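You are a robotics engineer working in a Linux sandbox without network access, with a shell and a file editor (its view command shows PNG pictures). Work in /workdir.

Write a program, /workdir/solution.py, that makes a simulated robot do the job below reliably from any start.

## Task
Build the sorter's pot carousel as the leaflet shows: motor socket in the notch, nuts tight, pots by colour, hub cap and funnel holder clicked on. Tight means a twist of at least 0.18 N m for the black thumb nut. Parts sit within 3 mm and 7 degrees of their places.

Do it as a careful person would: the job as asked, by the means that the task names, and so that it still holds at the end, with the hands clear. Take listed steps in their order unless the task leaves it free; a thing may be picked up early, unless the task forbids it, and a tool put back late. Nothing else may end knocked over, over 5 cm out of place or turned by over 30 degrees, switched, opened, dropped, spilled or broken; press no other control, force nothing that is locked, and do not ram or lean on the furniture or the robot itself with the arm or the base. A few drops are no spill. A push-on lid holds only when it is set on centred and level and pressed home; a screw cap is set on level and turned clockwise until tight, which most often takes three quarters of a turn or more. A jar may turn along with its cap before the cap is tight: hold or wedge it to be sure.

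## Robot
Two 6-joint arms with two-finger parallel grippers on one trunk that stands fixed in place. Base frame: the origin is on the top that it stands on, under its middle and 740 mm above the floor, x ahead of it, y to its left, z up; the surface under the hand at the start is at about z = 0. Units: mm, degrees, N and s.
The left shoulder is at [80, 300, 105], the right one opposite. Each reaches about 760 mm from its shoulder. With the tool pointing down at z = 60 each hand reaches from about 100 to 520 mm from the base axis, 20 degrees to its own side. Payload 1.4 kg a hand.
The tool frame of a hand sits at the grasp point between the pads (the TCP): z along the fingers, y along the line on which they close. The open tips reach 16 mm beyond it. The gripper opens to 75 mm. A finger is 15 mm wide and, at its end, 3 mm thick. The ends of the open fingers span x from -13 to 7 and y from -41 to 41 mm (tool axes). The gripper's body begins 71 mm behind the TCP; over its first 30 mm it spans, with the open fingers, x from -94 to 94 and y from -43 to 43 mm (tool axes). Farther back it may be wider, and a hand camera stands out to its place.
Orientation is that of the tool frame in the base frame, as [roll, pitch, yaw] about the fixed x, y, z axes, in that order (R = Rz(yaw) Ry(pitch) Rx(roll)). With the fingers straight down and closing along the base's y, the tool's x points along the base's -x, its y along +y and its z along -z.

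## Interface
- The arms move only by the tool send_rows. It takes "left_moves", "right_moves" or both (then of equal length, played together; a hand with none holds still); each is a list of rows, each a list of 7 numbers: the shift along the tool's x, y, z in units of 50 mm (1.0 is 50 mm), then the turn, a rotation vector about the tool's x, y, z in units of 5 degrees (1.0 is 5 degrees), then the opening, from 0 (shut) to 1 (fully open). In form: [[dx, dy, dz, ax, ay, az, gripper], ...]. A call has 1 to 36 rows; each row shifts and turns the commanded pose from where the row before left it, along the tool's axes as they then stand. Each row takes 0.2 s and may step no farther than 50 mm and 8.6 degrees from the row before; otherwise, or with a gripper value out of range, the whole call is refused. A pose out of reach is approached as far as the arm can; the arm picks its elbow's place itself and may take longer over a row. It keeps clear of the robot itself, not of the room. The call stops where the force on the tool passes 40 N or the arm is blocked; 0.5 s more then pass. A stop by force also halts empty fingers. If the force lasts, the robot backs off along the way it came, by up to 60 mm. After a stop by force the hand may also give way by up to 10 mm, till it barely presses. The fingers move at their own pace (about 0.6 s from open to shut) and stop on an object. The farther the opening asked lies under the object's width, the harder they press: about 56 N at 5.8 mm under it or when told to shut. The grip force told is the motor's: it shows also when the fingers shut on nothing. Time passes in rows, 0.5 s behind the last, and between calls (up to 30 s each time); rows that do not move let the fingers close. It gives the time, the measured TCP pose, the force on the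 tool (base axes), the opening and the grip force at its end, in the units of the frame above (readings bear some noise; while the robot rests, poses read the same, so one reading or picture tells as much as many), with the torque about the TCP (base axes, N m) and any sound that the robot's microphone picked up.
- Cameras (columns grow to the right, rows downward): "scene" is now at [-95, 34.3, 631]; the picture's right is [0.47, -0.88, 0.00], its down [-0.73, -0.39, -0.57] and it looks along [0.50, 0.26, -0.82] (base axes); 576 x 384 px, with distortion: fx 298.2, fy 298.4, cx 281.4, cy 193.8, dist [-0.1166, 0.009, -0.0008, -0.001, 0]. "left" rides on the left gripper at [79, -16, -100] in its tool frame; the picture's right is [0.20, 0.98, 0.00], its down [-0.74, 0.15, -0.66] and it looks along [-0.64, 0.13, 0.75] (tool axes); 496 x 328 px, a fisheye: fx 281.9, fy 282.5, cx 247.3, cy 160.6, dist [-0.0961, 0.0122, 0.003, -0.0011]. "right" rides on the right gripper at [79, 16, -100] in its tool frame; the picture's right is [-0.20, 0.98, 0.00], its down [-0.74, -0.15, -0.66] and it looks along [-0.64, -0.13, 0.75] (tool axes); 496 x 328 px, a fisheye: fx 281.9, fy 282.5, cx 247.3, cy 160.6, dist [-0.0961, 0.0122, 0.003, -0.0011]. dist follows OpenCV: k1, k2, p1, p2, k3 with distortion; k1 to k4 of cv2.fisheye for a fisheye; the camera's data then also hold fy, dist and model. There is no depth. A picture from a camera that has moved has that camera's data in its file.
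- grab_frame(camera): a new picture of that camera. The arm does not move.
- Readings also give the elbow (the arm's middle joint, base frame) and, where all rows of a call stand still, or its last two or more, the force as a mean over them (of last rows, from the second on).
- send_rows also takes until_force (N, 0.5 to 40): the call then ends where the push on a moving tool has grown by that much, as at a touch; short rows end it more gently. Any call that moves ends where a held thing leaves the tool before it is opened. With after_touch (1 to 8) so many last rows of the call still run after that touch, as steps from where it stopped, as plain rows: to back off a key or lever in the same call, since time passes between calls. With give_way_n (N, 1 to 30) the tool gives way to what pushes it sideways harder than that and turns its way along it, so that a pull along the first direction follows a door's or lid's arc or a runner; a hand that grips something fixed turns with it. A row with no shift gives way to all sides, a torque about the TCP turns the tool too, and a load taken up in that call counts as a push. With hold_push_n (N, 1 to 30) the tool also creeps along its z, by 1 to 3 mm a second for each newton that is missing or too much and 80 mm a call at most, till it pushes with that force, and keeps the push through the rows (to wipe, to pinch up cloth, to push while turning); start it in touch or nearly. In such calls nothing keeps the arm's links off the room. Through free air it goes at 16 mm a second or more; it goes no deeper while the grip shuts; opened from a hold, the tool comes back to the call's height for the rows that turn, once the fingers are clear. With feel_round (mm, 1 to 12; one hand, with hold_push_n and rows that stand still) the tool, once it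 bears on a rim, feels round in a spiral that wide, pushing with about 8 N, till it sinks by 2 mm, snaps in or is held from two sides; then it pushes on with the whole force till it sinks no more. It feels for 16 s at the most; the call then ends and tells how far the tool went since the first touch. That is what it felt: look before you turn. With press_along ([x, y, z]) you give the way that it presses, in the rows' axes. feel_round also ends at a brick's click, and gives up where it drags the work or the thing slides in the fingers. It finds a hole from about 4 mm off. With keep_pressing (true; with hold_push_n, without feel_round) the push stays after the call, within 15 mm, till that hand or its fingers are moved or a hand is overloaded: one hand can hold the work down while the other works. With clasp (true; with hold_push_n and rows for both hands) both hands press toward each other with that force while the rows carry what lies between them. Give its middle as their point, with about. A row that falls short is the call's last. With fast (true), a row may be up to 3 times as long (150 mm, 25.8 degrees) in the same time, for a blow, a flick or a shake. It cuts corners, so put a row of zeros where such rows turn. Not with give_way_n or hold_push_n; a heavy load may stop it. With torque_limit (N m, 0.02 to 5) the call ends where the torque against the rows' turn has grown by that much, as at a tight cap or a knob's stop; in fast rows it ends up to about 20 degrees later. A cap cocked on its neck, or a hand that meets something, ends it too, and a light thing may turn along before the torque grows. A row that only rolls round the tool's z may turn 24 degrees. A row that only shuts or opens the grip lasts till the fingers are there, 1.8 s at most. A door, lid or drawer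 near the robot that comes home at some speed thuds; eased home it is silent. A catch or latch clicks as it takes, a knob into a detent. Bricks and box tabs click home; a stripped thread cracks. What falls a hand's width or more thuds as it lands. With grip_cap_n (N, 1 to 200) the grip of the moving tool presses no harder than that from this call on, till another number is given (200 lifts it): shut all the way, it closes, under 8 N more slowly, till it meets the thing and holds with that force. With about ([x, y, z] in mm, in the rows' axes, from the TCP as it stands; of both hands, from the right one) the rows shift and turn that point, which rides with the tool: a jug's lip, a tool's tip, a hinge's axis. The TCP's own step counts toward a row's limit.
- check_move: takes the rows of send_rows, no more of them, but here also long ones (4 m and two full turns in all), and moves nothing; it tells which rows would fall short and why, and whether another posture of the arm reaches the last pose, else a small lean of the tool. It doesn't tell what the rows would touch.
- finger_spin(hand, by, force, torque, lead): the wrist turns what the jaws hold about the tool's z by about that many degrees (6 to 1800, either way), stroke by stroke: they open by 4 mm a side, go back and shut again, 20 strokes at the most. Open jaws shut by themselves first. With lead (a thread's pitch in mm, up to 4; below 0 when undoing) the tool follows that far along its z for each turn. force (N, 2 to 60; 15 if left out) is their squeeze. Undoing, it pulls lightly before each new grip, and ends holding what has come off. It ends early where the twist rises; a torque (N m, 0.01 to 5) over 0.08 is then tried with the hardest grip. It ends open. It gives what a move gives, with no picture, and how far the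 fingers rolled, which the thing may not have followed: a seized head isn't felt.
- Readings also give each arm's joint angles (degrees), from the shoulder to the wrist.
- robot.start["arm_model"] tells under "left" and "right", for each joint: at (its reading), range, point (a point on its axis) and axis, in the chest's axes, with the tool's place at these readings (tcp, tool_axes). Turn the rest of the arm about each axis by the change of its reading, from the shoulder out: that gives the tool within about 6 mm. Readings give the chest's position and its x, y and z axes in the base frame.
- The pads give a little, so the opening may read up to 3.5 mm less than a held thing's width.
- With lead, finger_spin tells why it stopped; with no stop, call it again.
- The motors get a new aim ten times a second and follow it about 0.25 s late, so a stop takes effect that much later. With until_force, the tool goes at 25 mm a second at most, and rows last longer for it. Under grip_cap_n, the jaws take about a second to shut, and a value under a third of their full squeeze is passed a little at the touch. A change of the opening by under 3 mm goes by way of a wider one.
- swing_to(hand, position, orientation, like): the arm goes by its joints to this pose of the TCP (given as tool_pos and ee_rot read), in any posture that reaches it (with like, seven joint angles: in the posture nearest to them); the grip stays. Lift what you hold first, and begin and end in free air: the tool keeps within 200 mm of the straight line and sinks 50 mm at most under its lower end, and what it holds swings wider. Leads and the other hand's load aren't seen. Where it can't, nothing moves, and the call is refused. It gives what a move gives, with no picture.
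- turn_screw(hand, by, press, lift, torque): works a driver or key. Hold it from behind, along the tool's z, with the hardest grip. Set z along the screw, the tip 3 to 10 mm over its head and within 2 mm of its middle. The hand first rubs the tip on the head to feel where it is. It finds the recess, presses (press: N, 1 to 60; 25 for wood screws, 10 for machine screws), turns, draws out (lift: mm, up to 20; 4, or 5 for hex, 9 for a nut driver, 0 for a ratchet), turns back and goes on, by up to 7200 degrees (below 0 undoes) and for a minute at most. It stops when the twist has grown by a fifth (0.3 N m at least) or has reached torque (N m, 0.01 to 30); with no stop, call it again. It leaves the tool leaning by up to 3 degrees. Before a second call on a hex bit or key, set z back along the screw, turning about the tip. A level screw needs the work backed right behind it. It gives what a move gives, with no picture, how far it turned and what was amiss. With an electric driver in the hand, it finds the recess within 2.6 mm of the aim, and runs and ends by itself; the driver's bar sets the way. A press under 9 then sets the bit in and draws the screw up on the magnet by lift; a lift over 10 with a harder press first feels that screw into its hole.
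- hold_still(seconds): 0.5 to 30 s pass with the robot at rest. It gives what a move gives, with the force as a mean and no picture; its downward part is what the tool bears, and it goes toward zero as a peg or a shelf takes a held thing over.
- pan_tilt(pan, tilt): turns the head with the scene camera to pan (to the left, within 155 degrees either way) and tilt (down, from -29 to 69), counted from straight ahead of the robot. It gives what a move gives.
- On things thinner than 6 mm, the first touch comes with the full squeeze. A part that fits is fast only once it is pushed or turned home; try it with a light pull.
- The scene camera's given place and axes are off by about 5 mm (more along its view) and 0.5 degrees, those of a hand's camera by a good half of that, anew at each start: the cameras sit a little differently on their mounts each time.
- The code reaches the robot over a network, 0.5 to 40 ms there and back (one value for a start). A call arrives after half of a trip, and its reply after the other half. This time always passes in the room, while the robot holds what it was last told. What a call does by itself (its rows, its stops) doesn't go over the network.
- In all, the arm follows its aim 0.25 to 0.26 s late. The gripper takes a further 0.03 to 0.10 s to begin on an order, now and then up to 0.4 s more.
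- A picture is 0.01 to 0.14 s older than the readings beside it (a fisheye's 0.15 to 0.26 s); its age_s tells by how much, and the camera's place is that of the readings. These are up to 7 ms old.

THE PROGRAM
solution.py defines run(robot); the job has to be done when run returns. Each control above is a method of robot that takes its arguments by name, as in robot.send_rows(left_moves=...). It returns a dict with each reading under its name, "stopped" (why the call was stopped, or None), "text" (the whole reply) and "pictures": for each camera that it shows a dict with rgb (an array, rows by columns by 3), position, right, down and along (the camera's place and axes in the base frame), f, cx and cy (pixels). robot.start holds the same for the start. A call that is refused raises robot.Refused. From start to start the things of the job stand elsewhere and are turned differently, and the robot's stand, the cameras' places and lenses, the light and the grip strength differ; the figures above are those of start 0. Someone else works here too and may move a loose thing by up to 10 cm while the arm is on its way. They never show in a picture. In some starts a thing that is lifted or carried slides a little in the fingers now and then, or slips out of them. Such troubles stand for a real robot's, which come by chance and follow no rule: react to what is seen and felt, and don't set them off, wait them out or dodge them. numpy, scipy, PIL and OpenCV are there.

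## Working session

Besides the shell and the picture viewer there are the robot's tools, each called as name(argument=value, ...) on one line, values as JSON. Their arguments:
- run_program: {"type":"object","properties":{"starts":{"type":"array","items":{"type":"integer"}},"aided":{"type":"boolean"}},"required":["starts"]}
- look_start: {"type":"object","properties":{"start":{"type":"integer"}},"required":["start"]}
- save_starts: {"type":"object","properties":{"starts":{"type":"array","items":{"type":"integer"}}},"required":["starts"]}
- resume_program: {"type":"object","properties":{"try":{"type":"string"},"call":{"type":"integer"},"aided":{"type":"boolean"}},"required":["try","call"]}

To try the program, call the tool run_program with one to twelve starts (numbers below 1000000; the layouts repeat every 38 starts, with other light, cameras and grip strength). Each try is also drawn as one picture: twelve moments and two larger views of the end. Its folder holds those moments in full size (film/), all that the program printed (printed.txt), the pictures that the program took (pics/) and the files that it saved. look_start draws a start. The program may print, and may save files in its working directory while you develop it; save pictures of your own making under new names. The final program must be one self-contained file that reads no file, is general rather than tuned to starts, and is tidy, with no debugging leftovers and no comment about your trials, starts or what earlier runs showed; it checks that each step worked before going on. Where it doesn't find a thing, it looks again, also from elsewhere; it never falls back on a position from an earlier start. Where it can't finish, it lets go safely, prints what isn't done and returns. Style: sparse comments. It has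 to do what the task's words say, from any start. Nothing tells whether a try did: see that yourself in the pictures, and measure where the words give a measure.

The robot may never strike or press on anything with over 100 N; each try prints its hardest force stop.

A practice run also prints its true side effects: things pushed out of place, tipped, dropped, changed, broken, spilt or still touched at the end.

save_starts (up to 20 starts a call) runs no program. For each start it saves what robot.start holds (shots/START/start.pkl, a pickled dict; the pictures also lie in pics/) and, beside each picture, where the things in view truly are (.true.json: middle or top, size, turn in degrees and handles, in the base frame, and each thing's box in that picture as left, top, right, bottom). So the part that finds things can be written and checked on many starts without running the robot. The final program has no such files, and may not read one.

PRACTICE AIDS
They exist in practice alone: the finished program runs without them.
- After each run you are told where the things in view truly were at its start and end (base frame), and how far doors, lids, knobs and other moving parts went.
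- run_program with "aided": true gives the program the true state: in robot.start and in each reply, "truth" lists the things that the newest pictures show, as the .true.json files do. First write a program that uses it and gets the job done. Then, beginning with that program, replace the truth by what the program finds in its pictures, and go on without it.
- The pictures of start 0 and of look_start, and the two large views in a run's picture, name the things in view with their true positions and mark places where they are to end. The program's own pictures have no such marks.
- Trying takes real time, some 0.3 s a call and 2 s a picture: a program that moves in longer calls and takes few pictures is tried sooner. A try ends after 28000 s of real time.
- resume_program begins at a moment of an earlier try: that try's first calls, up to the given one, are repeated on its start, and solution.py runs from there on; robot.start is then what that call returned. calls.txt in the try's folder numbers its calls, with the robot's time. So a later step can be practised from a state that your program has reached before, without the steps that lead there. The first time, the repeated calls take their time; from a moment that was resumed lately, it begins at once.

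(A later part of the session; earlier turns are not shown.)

run_program(starts=[1068,1072,1074,1075,1076,1077,1079,1081,1082,1084,1090,1101])

```text
start 1068: the program ran to its end; ended at 1231 s after 571 calls; force stops 0; side effects: none; picture: runs/043_start1068/film.png
truly, at the start (base frame, mm): carousel base middle [282.0, 251.0, 94.0], turned -25.0 degrees; stepper motor middle [136.0, 71.0, 49.0], turned -12.0 degrees; motor plate middle [342.0, 2.0, 15.0], turned -90.0 degrees; turntable middle [388.0, 575.0, 15.0], turned -90.0 degrees; red sorting pot middle [183.0, 452.0, 18.0], turned -79.0 degrees; yellow sorting pot middle [358.0, 433.0, 22.0], turned -90.0 degrees; green sorting pot middle [237.0, 582.0, 22.0], turned 85.0 degrees; blue sorting pot middle [281.0, 412.0, 22.0], turned -161.0 degrees; feed funnel middle [438.0, -121.0, 31.0], turned -90.0 degrees; black thumb nut middle [92.0, -12.0, 7.0], turned 93.0 degrees; black thumb nut middle [299.0, -122.0, 11.0], turned 147.0 degrees; hub cap middle [431.0, 403.0, 12.0], turned 151.0 degrees; funnel holder middle [434.0, -25.0, 14.0], turned 58.0 degrees; teal club t-shirt middle [331.0, -342.0, 39.0], its own corners (two of the hem, then the upper outer ends) [[412.0, -347.0, 6.0], [336.0, -365.0, 5.0], [315.0, -244.0, 5.0], [392.0, -415.0, 7.0]], the middle of its top edge [239.0, -290.0, 6.0], 17% lying open; shirt basket middle [340.0, -332.0, 40.0], turned 180.0 degrees; blue plug middle [207.0, 734.0, 7.0], turned -180.0 degrees
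truly, at the end (base frame, mm): carousel base middle [282.0, 252.0, 94.0], turned -25.0 degrees; turntable middle [260.0, 262.0, 98.0], turned -115.0 degrees; red sorting pot middle [314.0, 238.0, 109.0], turned -139.0 degrees; yellow sorting pot middle [285.0, 316.0, 109.0], turned -102.0 degrees; green sorting pot middle [207.0, 287.0, 109.0], turned 38.0 degrees; blue sorting pot middle [236.0, 210.0, 109.0], turned 129.0 degrees; feed funnel middle [312.0, 237.0, 169.0], turned -166.0 degrees; hub cap middle [260.0, 262.0, 117.0], turned 38.0 degrees; funnel holder middle [330.0, 229.0, 181.0], turned -25.0 degrees; teal club t-shirt middle [331.0, -342.0, 39.0], its own corners (two of the hem, then the upper outer ends) [[412.0, -347.0, 6.0], [336.0, -365.0, 5.0], [315.0, -244.0, 5.0], [392.0, -415.0, 7.0]], the middle of its top edge [239.0, -290.0, 6.0], 17% lying open; shirt basket middle [340.0, -332.0, 40.0], turned 180.0 degrees; grey pot tray middle [350.0, 533.0, 5.0], turned -90.0 degrees; yellow plug middle [155.0, 732.0, 7.0], turned 180.0 degrees
The carousel is built.

start 1072: the program ran to its end; ended at 1172 s after 556 calls; force stops 0; side effects: none; picture: runs/043_start1072/film.png
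truly, at the start (base frame, mm): carousel base middle [322.0, 191.0, 94.0], turned -2.0 degrees; stepper motor middle [273.0, -30.0, 53.0], turned 83.0 degrees; motor plate middle [342.0, -98.0, 15.0], turned -90.0 degrees; turntable middle [388.0, 475.0, 15.0], turned -90.0 degrees; red sorting pot middle [249.0, 406.0, 22.0], turned 129.0 degrees; yellow sorting pot middle [358.0, 333.0, 22.0], turned -90.0 degrees; green sorting pot middle [167.0, 481.0, 18.0], turned 3.0 degrees; blue sorting pot middle [243.0, 315.0, 22.0], turned -19.0 degrees; feed funnel middle [503.0, -244.0, 23.0], turned -138.0 degrees; black thumb nut middle [286.0, -160.0, 11.0], turned 63.0 degrees; black thumb nut middle [298.0, -262.0, 11.0], turned 31.0 degrees; hub cap middle [434.0, 329.0, 12.0], turned 20.0 degrees; funnel holder middle [434.0, -140.0, 14.0], turned 149.0 degrees; grey pot tray middle [350.0, 433.0, 5.0], turned -90.0 degrees; teal club t-shirt middle [331.0, -442.0, 39.0], its own corners (two of the hem, then the upper outer ends) [[412.0, -447.0, 6.0], [336.0, -465.0, 5.0], [315.0, -344.0, 5.0], [392.0, -515.0, 7.0]], the middle of its top edge [239.0, -389.0, 6.0], 17% lying open; shirt basket middle [340.0, -432.0, 40.0], turned 180.0 degrees
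truly, at the end (base frame, mm): carousel base middle [319.0, 190.0, 94.0], turned -3.0 degrees; turntable middle [295.0, 191.0, 98.0], turned 177.0 degrees; red sorting pot middle [355.0, 188.0, 109.0], turned 91.0 degrees; yellow sorting pot middle [299.0, 250.0, 109.0], turned -76.0 degrees; green sorting pot middle [237.0, 194.0, 109.0], turned -62.0 degrees; blue sorting pot middle [293.0, 131.0, 109.0], turned -116.0 degrees; feed funnel middle [353.0, 189.0, 168.0], turned -64.0 degrees; hub cap middle [295.0, 191.0, 117.0], turned -43.0 degrees; funnel holder middle [372.0, 188.0, 180.0], turned -3.0 degrees; teal club t-shirt middle [331.0, -442.0, 39.0], its own corners (two of the hem, then the upper outer ends) [[412.0, -447.0, 6.0], [336.0, -465.0, 5.0], [315.0, -344.0, 5.0], [392.0, -515.0, 7.0]], the middle of its top edge [239.0, -389.0, 6.0], 17% lying open; shirt basket middle [340.0, -432.0, 40.0], turned 180.0 degrees; grey pot tray middle [350.0, 433.0, 5.0], turned -90.0 degrees; blue plug middle [207.0, 634.0, 7.0], turned -180.0 degrees; green plug middle [260.0, 632.0, 7.0], turned 180.0 degrees; white motor tray middle [350.0, -133.0, 20.0], turned -90.0 degrees
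The carousel is built.

start 1074: the program ran to its end; ended at 1206 s after 570 calls; force stops 0; side effects: none; picture: runs/043_start1074/film.png
truly, at the start (base frame, mm): carousel base middle [302.0, 250.0, 94.0], turned -99.0 degrees; stepper motor middle [273.0, 24.0, 53.0], turned -176.0 degrees; motor plate middle [342.0, 2.0, 15.0], turned -90.0 degrees; turntable middle [388.0, 575.0, 15.0], turned -90.0 degrees; red sorting pot middle [120.0, 557.0, 18.0], turned 162.0 degrees; yellow sorting pot middle [323.0, 446.0, 22.0], turned 1.0 degrees; green sorting pot middle [50.0, 640.0, 18.0], turned -138.0 degrees; blue sorting pot middle [254.0, 463.0, 22.0], turned -90.0 degrees; feed funnel middle [378.0, -107.0, 27.0], turned 63.0 degrees; black thumb nut middle [227.0, -84.0, 11.0], turned -36.0 degrees; black thumb nut middle [297.0, -162.0, 11.0], turned -23.0 degrees; hub cap middle [428.0, 458.0, 12.0], turned 160.0 degrees; funnel holder middle [435.0, -4.0, 14.0], turned -90.0 degrees; teal club t-shirt middle [331.0, -342.0, 39.0], its own corners (two of the hem, then the upper outer ends) [[412.0, -347.0, 6.0], [336.0, -365.0, 5.0], [315.0, -244.0, 5.0], [392.0, -415.0, 7.0]], the middle of its top edge [239.0, -290.0, 6.0], 17% lying open; shirt basket middle [340.0, -332.0, 40.0], turned 180.0 degrees; carousel leaflet middle [610.0, 261.0, 133.0], turned -90.0 degrees
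truly, at the end (base frame, mm): carousel base middle [301.0, 251.0, 94.0], turned -99.0 degrees; turntable middle [305.0, 276.0, 98.0], turned -97.0 degrees; red sorting pot middle [298.0, 217.0, 109.0], turned 158.0 degrees; yellow sorting pot middle [364.0, 268.0, 109.0], turned -22.0 degrees; green sorting pot middle [312.0, 334.0, 109.0], turned 158.0 degrees; blue sorting pot middle [246.0, 283.0, 109.0], turned -97.0 degrees; feed funnel middle [296.0, 217.0, 168.0], turned 80.0 degrees; hub cap middle [305.0, 276.0, 117.0], turned 125.0 degrees; funnel holder middle [293.0, 200.0, 180.0], turned -99.0 degrees; teal club t-shirt middle [331.0, -342.0, 39.0], its own corners (two of the hem, then the upper outer ends) [[412.0, -347.0, 6.0], [336.0, -365.0, 5.0], [315.0, -244.0, 5.0], [392.0, -415.0, 7.0]], the middle of its top edge [239.0, -290.0, 6.0], 17% lying open; shirt basket middle [340.0, -332.0, 40.0], turned 180.0 degrees; grey pot tray middle [350.0, 533.0, 5.0], turned -90.0 degrees; yellow plug middle [155.0, 732.0, 7.0], turned 180.0 degrees
The carousel is built.

start 1075: the program ran to its end; ended at 1105 s after 519 calls; force stops 0; side effects: none; picture: runs/043_start1075/film.png
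truly, at the start (base frame, mm): carousel base middle [359.0, 251.0, 94.0], turned 2.0 degrees; stepper motor middle [118.0, 134.0, 49.0], turned -95.0 degrees; motor plate middle [342.0, 2.0, 15.0], turned -90.0 degrees; turntable middle [388.0, 575.0, 15.0], turned -90.0 degrees; red sorting pot middle [248.0, 548.0, 22.0], turned -90.0 degrees; yellow sorting pot middle [374.0, 429.0, 22.0], turned -72.0 degrees; green sorting pot middle [151.0, 541.0, 18.0], turned 6.0 degrees; blue sorting pot middle [96.0, 443.0, 18.0], turned -7.0 degrees; feed funnel middle [371.0, -123.0, 23.0], turned -70.0 degrees; black thumb nut middle [269.0, -56.0, 11.0], turned -66.0 degrees; black thumb nut middle [98.0, 49.0, 7.0], turned -27.0 degrees; hub cap middle [442.0, 433.0, 12.0], turned -90.0 degrees; funnel holder middle [435.0, -3.0, 14.0], turned -90.0 degrees; teal club t-shirt middle [331.0, -342.0, 39.0], its own corners (two of the hem, then the upper outer ends) [[412.0, -347.0, 6.0], [336.0, -365.0, 5.0], [315.0, -244.0, 5.0], [392.0, -415.0, 7.0]], the middle of its top edge [239.0, -290.0, 6.0], 17% lying open; shirt basket middle [340.0, -332.0, 40.0], turned 180.0 degrees; yellow plug middle [155.0, 732.0, 7.0], turned 180.0 degrees
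truly, at the end (base frame, mm): carousel base middle [357.0, 250.0, 94.0], turned 1.0 degrees; turntable middle [332.0, 250.0, 98.0], turned -90.0 degrees; red sorting pot middle [392.0, 250.0, 109.0], turned -145.0 degrees; yellow sorting pot middle [333.0, 309.0, 109.0], turned -70.0 degrees; green sorting pot middle [273.0, 250.0, 109.0], turned -59.0 degrees; blue sorting pot middle [331.0, 191.0, 109.0], turned -43.0 degrees; feed funnel middle [391.0, 251.0, 168.0], turned 41.0 degrees; hub cap middle [332.0, 250.0, 117.0], turned -120.0 degrees; funnel holder middle [409.0, 251.0, 181.0], turned 1.0 degrees; teal club t-shirt middle [331.0, -342.0, 39.0], its own corners (two of the hem, then the upper outer ends) [[412.0, -347.0, 6.0], [336.0, -365.0, 5.0], [315.0, -244.0, 5.0], [392.0, -415.0, 7.0]], the middle of its top edge [239.0, -290.0, 6.0], 17% lying open; shirt basket middle [340.0, -332.0, 40.0], turned 180.0 degrees; grey pot tray middle [350.0, 533.0, 5.0], turned -90.0 degrees; blue plug middle [207.0, 734.0, 7.0], turned -180.0 degrees; green plug middle [260.0, 732.0, 7.0], turned 180.0 degrees; yellow plug middle [155.0, 732.0, 7.0], turned 180.0 degrees
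The carousel is built.

start 1076: the program ran to its end; ended at 1164 s after 540 calls; force stops 0; side effects: none; picture: runs/043_start1076/film.png
truly, at the start (base frame, mm): carousel base middle [311.0, 220.0, 94.0], turned -168.0 degrees; stepper motor middle [158.0, 27.0, 49.0], turned 38.0 degrees; motor plate middle [342.0, 2.0, 15.0], turned -90.0 degrees; turntable middle [388.0, 575.0, 15.0], turned -90.0 degrees; red sorting pot middle [58.0, 453.0, 18.0], turned -169.0 degrees; yellow sorting pot middle [324.0, 439.0, 22.0], turned 125.0 degrees; green sorting pot middle [248.0, 611.0, 22.0], turned -22.0 degrees; blue sorting pot middle [150.0, 517.0, 18.0], turned 91.0 degrees; feed funnel middle [339.0, -155.0, 27.0], turned 1.0 degrees; black thumb nut middle [264.0, 6.0, 11.0], turned -11.0 degrees; black thumb nut middle [193.0, -72.0, 7.0], turned 149.0 degrees; hub cap middle [365.0, 344.0, 8.0], turned -32.0 degrees; funnel holder middle [439.0, 8.0, 14.0], turned -29.0 degrees; teal club t-shirt middle [331.0, -342.0, 39.0], its own corners (two of the hem, then the upper outer ends) [[412.0, -347.0, 6.0], [336.0, -365.0, 5.0], [315.0, -244.0, 5.0], [392.0, -415.0, 7.0]], the middle of its top edge [239.0, -290.0, 6.0], 17% lying open; shirt basket middle [340.0, -332.0, 40.0], turned 180.0 degrees; carousel leaflet middle [616.0, 253.0, 133.0], turned -90.0 degrees
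truly, at the end (base frame, mm): carousel base middle [310.0, 219.0, 94.0], turned -168.0 degrees; turntable middle [335.0, 224.0, 98.0], turned -168.0 degrees; red sorting pot middle [276.0, 212.0, 109.0], turned 131.0 degrees; yellow sorting pot middle [347.0, 166.0, 109.0], turned 77.0 degrees; green sorting pot middle [393.0, 236.0, 109.0], turned -82.0 degrees; blue sorting pot middle [323.0, 283.0, 109.0], turned 57.0 degrees; feed funnel middle [277.0, 212.0, 168.0], turned 53.0 degrees; hub cap middle [335.0, 224.0, 117.0], turned -62.0 degrees; funnel holder middle [258.0, 209.0, 181.0], turned -168.0 degrees; teal club t-shirt middle [331.0, -342.0, 39.0], its own corners (two of the hem, then the upper outer ends) [[412.0, -347.0, 6.0], [336.0, -365.0, 5.0], [315.0, -244.0, 5.0], [392.0, -415.0, 7.0]], the middle of its top edge [239.0, -290.0, 6.0], 17% lying open; shirt basket middle [340.0, -332.0, 40.0], turned 180.0 degrees; grey pot tray middle [350.0, 533.0, 5.0], turned -90.0 degrees
The carousel is built.

start 1077: the program ran to its end; ended at 1189 s after 551 calls; force stops 0; side effects: none; picture: runs/043_start1077/film.png
truly, at the start (base frame, mm): carousel base middle [319.0, 261.0, 94.0], turned -91.0 degrees; stepper motor middle [161.0, 34.0, 49.0], turned 166.0 degrees; motor plate middle [342.0, 2.0, 15.0], turned -90.0 degrees; turntable middle [388.0, 575.0, 15.0], turned -90.0 degrees; red sorting pot middle [248.0, 548.0, 22.0], turned -90.0 degrees; yellow sorting pot middle [358.0, 433.0, 22.0], turned -90.0 degrees; green sorting pot middle [138.0, 580.0, 18.0], turned -18.0 degrees; blue sorting pot middle [190.0, 365.0, 18.0], turned -1.0 degrees; feed funnel middle [392.0, -139.0, 27.0], turned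 -7.0 degrees; black thumb nut middle [63.0, 55.0, 7.0], turned -112.0 degrees; black thumb nut middle [309.0, -148.0, 11.0], turned 37.0 degrees; hub cap middle [469.0, 453.0, 12.0], turned 71.0 degrees; funnel holder middle [438.0, -38.0, 14.0], turned 99.0 degrees; teal club t-shirt middle [331.0, -342.0, 39.0], its own corners (two of the hem, then the upper outer ends) [[412.0, -347.0, 6.0], [336.0, -365.0, 5.0], [315.0, -244.0, 5.0], [392.0, -415.0, 7.0]], the middle of its top edge [239.0, -290.0, 6.0], 17% lying open; shirt basket middle [340.0, -332.0, 40.0], turned 180.0 degrees; carousel leaflet middle [612.0, 233.0, 133.0], turned -90.0 degrees
truly, at the end (base frame, mm): carousel base middle [317.0, 261.0, 94.0], turned -92.0 degrees; turntable middle [318.0, 285.0, 98.0], turned -90.0 degrees; red sorting pot middle [319.0, 226.0, 109.0], turned -70.0 degrees; yellow sorting pot middle [378.0, 284.0, 109.0], turned -116.0 degrees; green sorting pot middle [318.0, 343.0, 109.0], turned -58.0 degrees; blue sorting pot middle [260.0, 285.0, 109.0], turned -76.0 degrees; feed funnel middle [318.0, 226.0, 168.0], turned 166.0 degrees; hub cap middle [318.0, 285.0, 117.0], turned 69.0 degrees; funnel holder middle [317.0, 208.0, 181.0], turned -94.0 degrees; teal club t-shirt middle [331.0, -342.0, 39.0], its own corners (two of the hem, then the upper outer ends) [[412.0, -347.0, 6.0], [336.0, -365.0, 5.0], [315.0, -244.0, 5.0], [392.0, -415.0, 7.0]], the middle of its top edge [239.0, -290.0, 6.0], 17% lying open; shirt basket middle [340.0, -332.0, 40.0], turned 180.0 degrees; grey pot tray middle [350.0, 533.0, 5.0], turned -90.0 degrees; blue plug middle [207.0, 734.0, 7.0], turned -180.0 degrees; green plug middle [260.0, 732.0, 7.0], turned 180.0 degrees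; yellow plug middle [155.0, 732.0, 7.0], turned 180.0 degrees
The carousel is built.

start 1079: the program ran to its end; ended at 1093 s after 530 calls; force stops 0; side effects: none; picture: runs/043_start1079/film.png
truly, at the start (base frame, mm): carousel base middle [312.0, 257.0, 94.0], turned -88.0 degrees; stepper motor middle [193.0, 142.0, 49.0], turned 167.0 degrees; motor plate middle [342.0, 2.0, 15.0], turned -90.0 degrees; turntable middle [388.0, 575.0, 15.0], turned -90.0 degrees; red sorting pot middle [239.0, 534.0, 22.0], turned 120.0 degrees; yellow sorting pot middle [383.0, 418.0, 22.0], turned 15.0 degrees; green sorting pot middle [77.0, 581.0, 18.0], turned 89.0 degrees; blue sorting pot middle [176.0, 422.0, 18.0], turned -148.0 degrees; feed funnel middle [438.0, -121.0, 31.0], turned -90.0 degrees; black thumb nut middle [237.0, -57.0, 11.0], turned 5.0 degrees; black thumb nut middle [94.0, -87.0, 7.0], turned 96.0 degrees; hub cap middle [475.0, 416.0, 12.0], turned -26.0 degrees; funnel holder middle [424.0, -32.0, 14.0], turned -64.0 degrees; teal club t-shirt middle [331.0, -342.0, 39.0], its own corners (two of the hem, then the upper outer ends) [[412.0, -347.0, 6.0], [336.0, -365.0, 5.0], [315.0, -244.0, 5.0], [392.0, -415.0, 7.0]], the middle of its top edge [239.0, -290.0, 6.0], 17% lying open; shirt basket middle [340.0, -332.0, 40.0], turned 180.0 degrees; carousel leaflet middle [612.0, 213.0, 133.0], turned -90.0 degrees
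truly, at the end (base frame, mm): carousel base middle [312.0, 258.0, 94.0], turned -89.0 degrees; turntable middle [312.0, 282.0, 98.0], turned -89.0 degrees; red sorting pot middle [313.0, 224.0, 109.0], turned 124.0 degrees; yellow sorting pot middle [372.0, 284.0, 109.0], turned 42.0 degrees; green sorting pot middle [311.0, 341.0, 109.0], turned 36.0 degrees; blue sorting pot middle [254.0, 281.0, 109.0], turned 154.0 degrees; feed funnel middle [313.0, 224.0, 169.0], turned -129.0 degrees; hub cap middle [312.0, 282.0, 117.0], turned 4.0 degrees; funnel holder middle [314.0, 205.0, 181.0], turned -88.0 degrees; teal club t-shirt middle [331.0, -342.0, 39.0], its own corners (two of the hem, then the upper outer ends) [[412.0, -347.0, 6.0], [336.0, -365.0, 5.0], [315.0, -244.0, 5.0], [392.0, -415.0, 7.0]], the middle of its top edge [239.0, -290.0, 6.0], 17% lying open; shirt basket middle [340.0, -332.0, 40.0], turned 180.0 degrees; grey pot tray middle [350.0, 533.0, 5.0], turned -90.0 degrees
The carousel is built.

start 1081: the program ran to its end; ended at 1180 s after 558 calls; force stops 0; side effects: none; picture: runs/043_start1081/film.png
truly, at the start (base frame, mm): carousel base middle [285.0, 152.0, 94.0], turned -83.0 degrees; stepper motor middle [265.0, -69.0, 53.0], turned 71.0 degrees; motor plate middle [342.0, -98.0, 15.0], turned -90.0 degrees; turntable middle [388.0, 475.0, 15.0], turned -90.0 degrees; red sorting pot middle [248.0, 448.0, 22.0], turned -90.0 degrees; yellow sorting pot middle [365.0, 343.0, 22.0], turned 110.0 degrees; green sorting pot middle [142.0, 472.0, 18.0], turned -134.0 degrees; blue sorting pot middle [235.0, 384.0, 22.0], turned -100.0 degrees; feed funnel middle [395.0, -233.0, 28.0], turned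 27.0 degrees; black thumb nut middle [222.0, -170.0, 12.0], turned 94.0 degrees; black thumb nut middle [130.0, -91.0, 7.0], turned 173.0 degrees; hub cap middle [479.0, 255.0, 8.0], turned 101.0 degrees; funnel holder middle [437.0, -137.0, 14.0], turned 67.0 degrees; teal club t-shirt middle [331.0, -442.0, 39.0], its own corners (two of the hem, then the upper outer ends) [[412.0, -447.0, 6.0], [336.0, -465.0, 5.0], [315.0, -344.0, 5.0], [392.0, -515.0, 7.0]], the middle of its top edge [239.0, -389.0, 6.0], 17% lying open; shirt basket middle [340.0, -432.0, 40.0], turned 180.0 degrees; grey pot tray middle [350.0, 433.0, 5.0], turned -90.0 degrees
truly, at the end (base frame, mm): carousel base middle [284.0, 152.0, 94.0], turned -83.0 degrees; turntable middle [281.0, 177.0, 98.0], turned -173.0 degrees; red sorting pot middle [288.0, 118.0, 109.0], turned 176.0 degrees; yellow sorting pot middle [340.0, 184.0, 109.0], turned 79.0 degrees; green sorting pot middle [273.0, 236.0, 109.0], turned 143.0 degrees; blue sorting pot middle [222.0, 169.0, 109.0], turned 174.0 degrees; feed funnel middle [291.0, 119.0, 168.0], turned -128.0 degrees; hub cap middle [281.0, 177.0, 117.0], turned 168.0 degrees; funnel holder middle [291.0, 101.0, 180.0], turned -86.0 degrees; teal club t-shirt middle [331.0, -442.0, 39.0], its own corners (two of the hem, then the upper outer ends) [[412.0, -447.0, 6.0], [336.0, -465.0, 5.0], [315.0, -344.0, 5.0], [392.0, -515.0, 7.0]], the middle of its top edge [239.0, -389.0, 6.0], 17% lying open; shirt basket middle [340.0, -432.0, 40.0], turned 180.0 degrees; grey pot tray middle [350.0, 433.0, 5.0], turned -90.0 degrees; white motor tray middle [350.0, -133.0, 20.0], turned -90.0 degrees
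The carousel is built.

start 1082: the program ran to its end; ended at 1092 s after 525 calls; force stops 0; side effects: none; picture: runs/043_start1082/film.png
truly, at the start (base frame, mm): carousel base middle [191.0, -36.0, 94.0], turned 166.0 degrees; stepper motor middle [259.0, -241.0, 53.0], turned -90.0 degrees; motor plate middle [342.0, -298.0, 15.0], turned -90.0 degrees; turntable middle [388.0, 275.0, 15.0], turned -90.0 degrees; red sorting pot middle [110.0, 167.0, 18.0], turned -91.0 degrees; yellow sorting pot middle [338.0, 113.0, 22.0], turned 149.0 degrees; green sorting pot middle [243.0, 274.0, 22.0], turned -115.0 degrees; blue sorting pot middle [262.0, 129.0, 22.0], turned -149.0 degrees; feed funnel middle [428.0, -372.0, 27.0], turned -124.0 degrees; black thumb nut middle [273.0, -323.0, 11.0], turned 16.0 degrees; black thumb nut middle [313.0, -467.0, 12.0], turned 39.0 degrees; hub cap middle [450.0, 25.0, 8.0], turned 142.0 degrees; funnel holder middle [560.0, -341.0, 10.0], turned 180.0 degrees; white motor tray middle [350.0, -333.0, 20.0], turned -90.0 degrees; grey pot tray middle [350.0, 233.0, 5.0], turned -90.0 degrees; green plug middle [260.0, 432.0, 7.0], turned 180.0 degrees
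truly, at the end (base frame, mm): carousel base middle [190.0, -36.0, 94.0], turned 165.0 degrees; turntable middle [214.0, -43.0, 98.0], turned -103.0 degrees; red sorting pot middle [157.0, -29.0, 109.0], turned -114.0 degrees; yellow sorting pot middle [201.0, -100.0, 109.0], turned 105.0 degrees; green sorting pot middle [272.0, -57.0, 109.0], turned -168.0 degrees; blue sorting pot middle [228.0, 15.0, 109.0], turned 168.0 degrees; feed funnel middle [157.0, -26.0, 168.0], turned 26.0 degrees; hub cap middle [214.0, -43.0, 117.0], turned -178.0 degrees; funnel holder middle [140.0, -22.0, 181.0], turned 166.0 degrees; green plug middle [260.0, 432.0, 7.0], turned 180.0 degrees; white motor tray middle [350.0, -333.0, 20.0], turned -90.0 degrees; teal club t-shirt middle [331.0, -642.0, 39.0], its own corners (two of the hem, then the upper outer ends) [[412.0, -647.0, 6.0], [336.0, -665.0, 5.0], [315.0, -544.0, 5.0], [392.0, -715.0, 7.0]], the middle of its top edge [239.0, -589.0, 6.0], 17% lying open; shirt basket middle [340.0, -632.0, 40.0], turned 180.0 degrees; grey pot tray middle [350.0, 233.0, 5.0], turned -90.0 degrees
The carousel is built.

start 1084: the program ran to its end; ended at 822 s after 368 calls; force stops 0; side effects: none; picture: runs/043_start1084/film.png
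truly, at the start (base frame, mm): carousel base middle [364.0, -84.0, 94.0], turned -6.0 degrees; stepper motor middle [282.0, -256.0, 53.0], turned -179.0 degrees; motor plate middle [342.0, -298.0, 15.0], turned -90.0 degrees; turntable middle [388.0, 275.0, 15.0], turned -90.0 degrees; red sorting pot middle [153.0, 201.0, 18.0], turned -101.0 degrees; yellow sorting pot middle [380.0, 112.0, 22.0], turned -146.0 degrees; green sorting pot middle [61.0, 158.0, 18.0], turned 69.0 degrees; blue sorting pot middle [300.0, 44.0, 18.0], turned 6.0 degrees; feed funnel middle [435.0, -360.0, 27.0], turned -63.0 degrees; black thumb nut middle [235.0, -321.0, 11.0], turned -6.0 degrees; black thumb nut middle [265.0, -466.0, 12.0], turned -26.0 degrees; hub cap middle [415.0, 26.0, 8.0], turned -5.0 degrees; funnel holder middle [527.0, -336.0, 10.0], turned 65.0 degrees; white motor tray middle [350.0, -333.0, 20.0], turned -90.0 degrees; grey pot tray middle [350.0, 233.0, 5.0], turned -90.0 degrees; green plug middle [260.0, 432.0, 7.0], turned 180.0 degrees
truly, at the end (base frame, mm): carousel base middle [363.0, -84.0, 94.0], turned -6.0 degrees; stepper motor middle [338.0, -84.0, 70.0], turned -7.0 degrees; motor plate middle [338.0, -82.0, 64.0], turned 174.0 degrees; turntable middle [339.0, -81.0, 98.0], turned -97.0 degrees; red sorting pot middle [153.0, 201.0, 18.0], turned -101.0 degrees; yellow sorting pot middle [380.0, 112.0, 22.0], turned -146.0 degrees; green sorting pot middle [61.0, 158.0, 18.0], turned 69.0 degrees; blue sorting pot middle [332.0, -139.0, 109.0], turned -16.0 degrees; feed funnel middle [435.0, -360.0, 27.0], turned -63.0 degrees; black thumb nut middle [289.0, -76.0, 74.0], turned 17.0 degrees; hub cap middle [339.0, -81.0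, 117.0], turned 136.0 degrees; funnel holder middle [527.0, -336.0, 10.0], turned 65.0 degrees; green plug middle [260.0, 432.0, 7.0], turned 180.0 degrees; white motor tray middle [350.0, -333.0, 20.0], turned -90.0 degrees; teal club t-shirt middle [331.0, -642.0, 39.0], its own corners (two of the hem, then the upper outer ends) [[412.0, -647.0, 6.0], [336.0, -665.0, 5.0], [315.0, -544.0, 5.0], [392.0, -715.0, 7.0]], the middle of its top edge [239.0, -589.0, 6.0], 17% lying open; shirt basket middle [340.0, -632.0, 40.0], turned 180.0 degrees
Stopped: the green pot could not be mounted (the left arm was stopped).
Not done: green pot, yellow pot, red pot, holder, funnel.

start 1090: the program ran to its end; ended at 704 s after 326 calls; force stops 0; side effects: none; picture: runs/043_start1090/film.png
truly, at the start (base frame, mm): carousel base middle [341.0, 95.0, 94.0], turned 0.0 degrees; stepper motor middle [181.0, -103.0, 49.0], turned 111.0 degrees; motor plate middle [350.0, -154.0, 15.0], turned -90.0 degrees; turntable middle [388.0, 375.0, 15.0], turned -90.0 degrees; red sorting pot middle [245.0, 298.0, 22.0], turned -40.0 degrees; yellow sorting pot middle [358.0, 233.0, 22.0], turned -90.0 degrees; green sorting pot middle [253.0, 404.0, 22.0], turned 139.0 degrees; blue sorting pot middle [252.0, 224.0, 22.0], turned 6.0 degrees; feed funnel middle [493.0, -355.0, 19.0], turned -145.0 degrees; black thumb nut middle [147.0, -195.0, 7.0], turned 109.0 degrees; black thumb nut middle [243.0, -295.0, 11.0], turned 92.0 degrees; hub cap middle [406.0, 230.0, 12.0], turned 90.0 degrees; funnel holder middle [436.0, -176.0, 14.0], turned -25.0 degrees; grey pot tray middle [350.0, 333.0, 5.0], turned -90.0 degrees; white motor tray middle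 [358.0, -189.0, 20.0], turned -90.0 degrees; shirt basket middle [340.0, -532.0, 40.0], turned 180.0 degrees
truly, at the end (base frame, mm): carousel base middle [341.0, 95.0, 94.0], turned 0.0 degrees; stepper motor middle [316.0, 92.0, 70.0], turned 0.0 degrees; motor plate middle [317.0, 95.0, 64.0], turned 0.0 degrees; turntable middle [388.0, 375.0, 15.0], turned -90.0 degrees; red sorting pot middle [245.0, 298.0, 22.0], turned -40.0 degrees; yellow sorting pot middle [358.0, 233.0, 22.0], turned -90.0 degrees; green sorting pot middle [253.0, 404.0, 22.0], turned 139.0 degrees; blue sorting pot middle [248.0, 233.0, 22.0], turned -5.0 degrees; feed funnel middle [493.0, -355.0, 19.0], turned -145.0 degrees; black thumb nut middle [96.0, -234.0, 7.0], turned 104.0 degrees; black thumb nut middle [366.0, 95.0, 74.0], turned 57.0 degrees; hub cap middle [406.0, 230.0, 12.0], turned 90.0 degrees; funnel holder middle [436.0, -176.0, 14.0], turned -25.0 degrees; teal club t-shirt middle [331.0, -542.0, 39.0], its own corners (two of the hem, then the upper outer ends) [[412.0, -547.0, 6.0], [336.0, -565.0, 5.0], [315.0, -444.0, 5.0], [392.0, -615.0, 7.0]], the middle of its top edge [239.0, -489.0, 6.0], 17% lying open; shirt basket middle [340.0, -532.0, 40.0], turned 180.0 degrees; grey pot tray middle [350.0, 333.0, 5.0], turned -90.0 degrees
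Stopped: the second nut could not be mounted (the second nut is not where it was).
Not done: second nut, turntable, cap, blue pot, green pot, yellow pot, red pot, holder, funnel.

start 1101: the program ran to its end; ended at 1201 s after 562 calls; force stops 0; side effects: none; picture: runs/043_start1101/film.png
truly, at the start (base frame, mm): carousel base middle [259.0, 175.0, 94.0], turned -171.0 degrees; stepper motor middle [223.0, 33.0, 49.0], turned 90.0 degrees; motor plate middle [342.0, -98.0, 15.0], turned -90.0 degrees; turntable middle [388.0, 475.0, 15.0], turned -90.0 degrees; red sorting pot middle [183.0, 452.0, 18.0], turned -126.0 degrees; yellow sorting pot middle [358.0, 333.0, 22.0], turned -90.0 degrees; green sorting pot middle [90.0, 471.0, 18.0], turned -131.0 degrees; blue sorting pot middle [188.0, 351.0, 18.0], turned 143.0 degrees; feed funnel middle [393.0, -237.0, 27.0], turned 175.0 degrees; black thumb nut middle [175.0, -116.0, 7.0], turned -80.0 degrees; black thumb nut middle [332.0, -214.0, 11.0], turned 51.0 degrees; hub cap middle [423.0, 313.0, 12.0], turned -40.0 degrees; funnel holder middle [435.0, -104.0, 14.0], turned -90.0 degrees; teal club t-shirt middle [331.0, -442.0, 39.0], its own corners (two of the hem, then the upper outer ends) [[412.0, -447.0, 6.0], [336.0, -465.0, 5.0], [315.0, -344.0, 5.0], [392.0, -515.0, 7.0]], the middle of its top edge [239.0, -389.0, 6.0], 17% lying open; shirt basket middle [340.0, -432.0, 40.0], turned 180.0 degrees; grey pot tray middle [350.0, 433.0, 5.0], turned -90.0 degrees
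truly, at the end (base frame, mm): carousel base middle [257.0, 173.0, 94.0], turned -171.0 degrees; turntable middle [281.0, 177.0, 98.0], turned -169.0 degrees; red sorting pot middle [224.0, 166.0, 109.0], turned 161.0 degrees; yellow sorting pot middle [292.0, 119.0, 109.0], turned -126.0 degrees; green sorting pot middle [340.0, 187.0, 109.0], turned 169.0 degrees; blue sorting pot middle [271.0, 235.0, 109.0], turned 58.0 degrees; feed funnel middle [223.0, 169.0, 168.0], turned -121.0 degrees; hub cap middle [282.0, 177.0, 117.0], turned -121.0 degrees; funnel holder middle [205.0, 165.0, 180.0], turned -169.0 degrees; teal club t-shirt middle [331.0, -442.0, 39.0], its own corners (two of the hem, then the upper outer ends) [[412.0, -447.0, 6.0], [336.0, -465.0, 5.0], [315.0, -344.0, 5.0], [392.0, -515.0, 7.0]], the middle of its top edge [239.0, -389.0, 6.0], 17% lying open; shirt basket middle [340.0, -432.0, 40.0], turned 180.0 degrees; grey pot tray middle [350.0, 433.0, 5.0], turned -90.0 degrees
The carousel is built.
```

```bash
cd /workdir; ls runs/043_start1084 | head; tail -32 runs/043_start1084/calls.txt | cut -c1-230; ls runs/043_start1084/pics | grep png | tail -8 | tr '\n' ' '; echo; ls runs/043_start1090/pics | grep png | tail -62 | tr '\n' ' '
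```

```text
calls.txt
film
film.png
pics
printed.txt
solution.py
337 755.4 s send_rows
338 756.9 s send_rows
339 758.3 s send_rows
340 758.3 s grab_frame
341 763.6 s send_rows
342 768.4 s send_rows
343 768.4 s grab_frame
344 771.8 s send_rows
345 771.8 s grab_frame
346 772.8 s send_rows
347 773.6 s swing_to
348 780.2 s send_rows
349 780.2 s grab_frame
350 781.4 s send_rows
351 782.1 s swing_to
352 788.9 s send_rows
353 788.9 s grab_frame
354 791.5 s send_rows
355 791.5 s grab_frame
356 792.5 s send_rows
357 793.4 s swing_to
358 801.2 s send_rows
359 802.5 s send_rows
360 802.5 s grab_frame
361 803.6 s send_rows
362 804.5 s swing_to
363 812.3 s send_rows
364 815.0 s send_rows
365 815.0 s grab_frame
366 816.2 s send_rows
367 816.9 s swing_to
368 821.6 s send_rows
382_right.png 385_left.png 387_left.png 392_left.png 396_left.png 398_left.png 403_left.png 408_left.png 
141_left.png 143_left.png 146_left.png 151_left.png 157_left.png 163_left.png 167_left.png 169_left.png 171_left.png 176_left.png 178_left.png 181_left.png 183_left.png 186_left.png 189_left.png 191_left.png 193_left.png 197_left.png 199_left.png 201_left.png 204_left.png 207_left.png 210_left.png 219_left.png 227_left.png 235_left.png 244_left.png 252_left.png 260_left.png 267_left.png 273_right.png 275_right.png 279_left.png 281_left.png 285_scene.png 287_scene.png 289_scene.png 292_left.png 296_left.png 300_scene.png 302_scene.png 304_scene.png 306_left.png 308_left.png 311_scene.png 313_scene.png 315_scene.png 317_left.png 319_left.png 321_left.png 328_left.png 330_left.png 334_left.png 340_left.png 342_left.png 345_scene.png 347_scene.png 349_scene.png 352_scene.png 356_scene.png 359_right.png 362_left.png 
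```

```bash
cd /workdir; ls prog; wc -l prog/*.py; cat runs/043_start1084/printed.txt | tail -20; cat runs/043_start1090/printed.txt | tail -20
```

```text
10_geom.py
20_shapes.py
30_view.py
40_world.py
45_find.py
50_plan.py
60_arm.py
70_body.py
80_job.py
   181 prog/10_geom.py
   240 prog/20_shapes.py
   227 prog/30_view.py
   220 prog/40_world.py
   271 prog/45_find.py
   311 prog/50_plan.py
   112 prog/60_arm.py
   286 prog/70_body.py
   470 prog/80_job.py
  2318 total
Stopped: the green pot could not be mounted (the left arm was stopped).
Not done: green pot, yellow pot, red pot, holder, funnel.
Stopped: the second nut could not be mounted (the second nut is not where it was).
Not done: second nut, turntable, cap, blue pot, green pot, yellow pot, red pot, holder, funnel.
```

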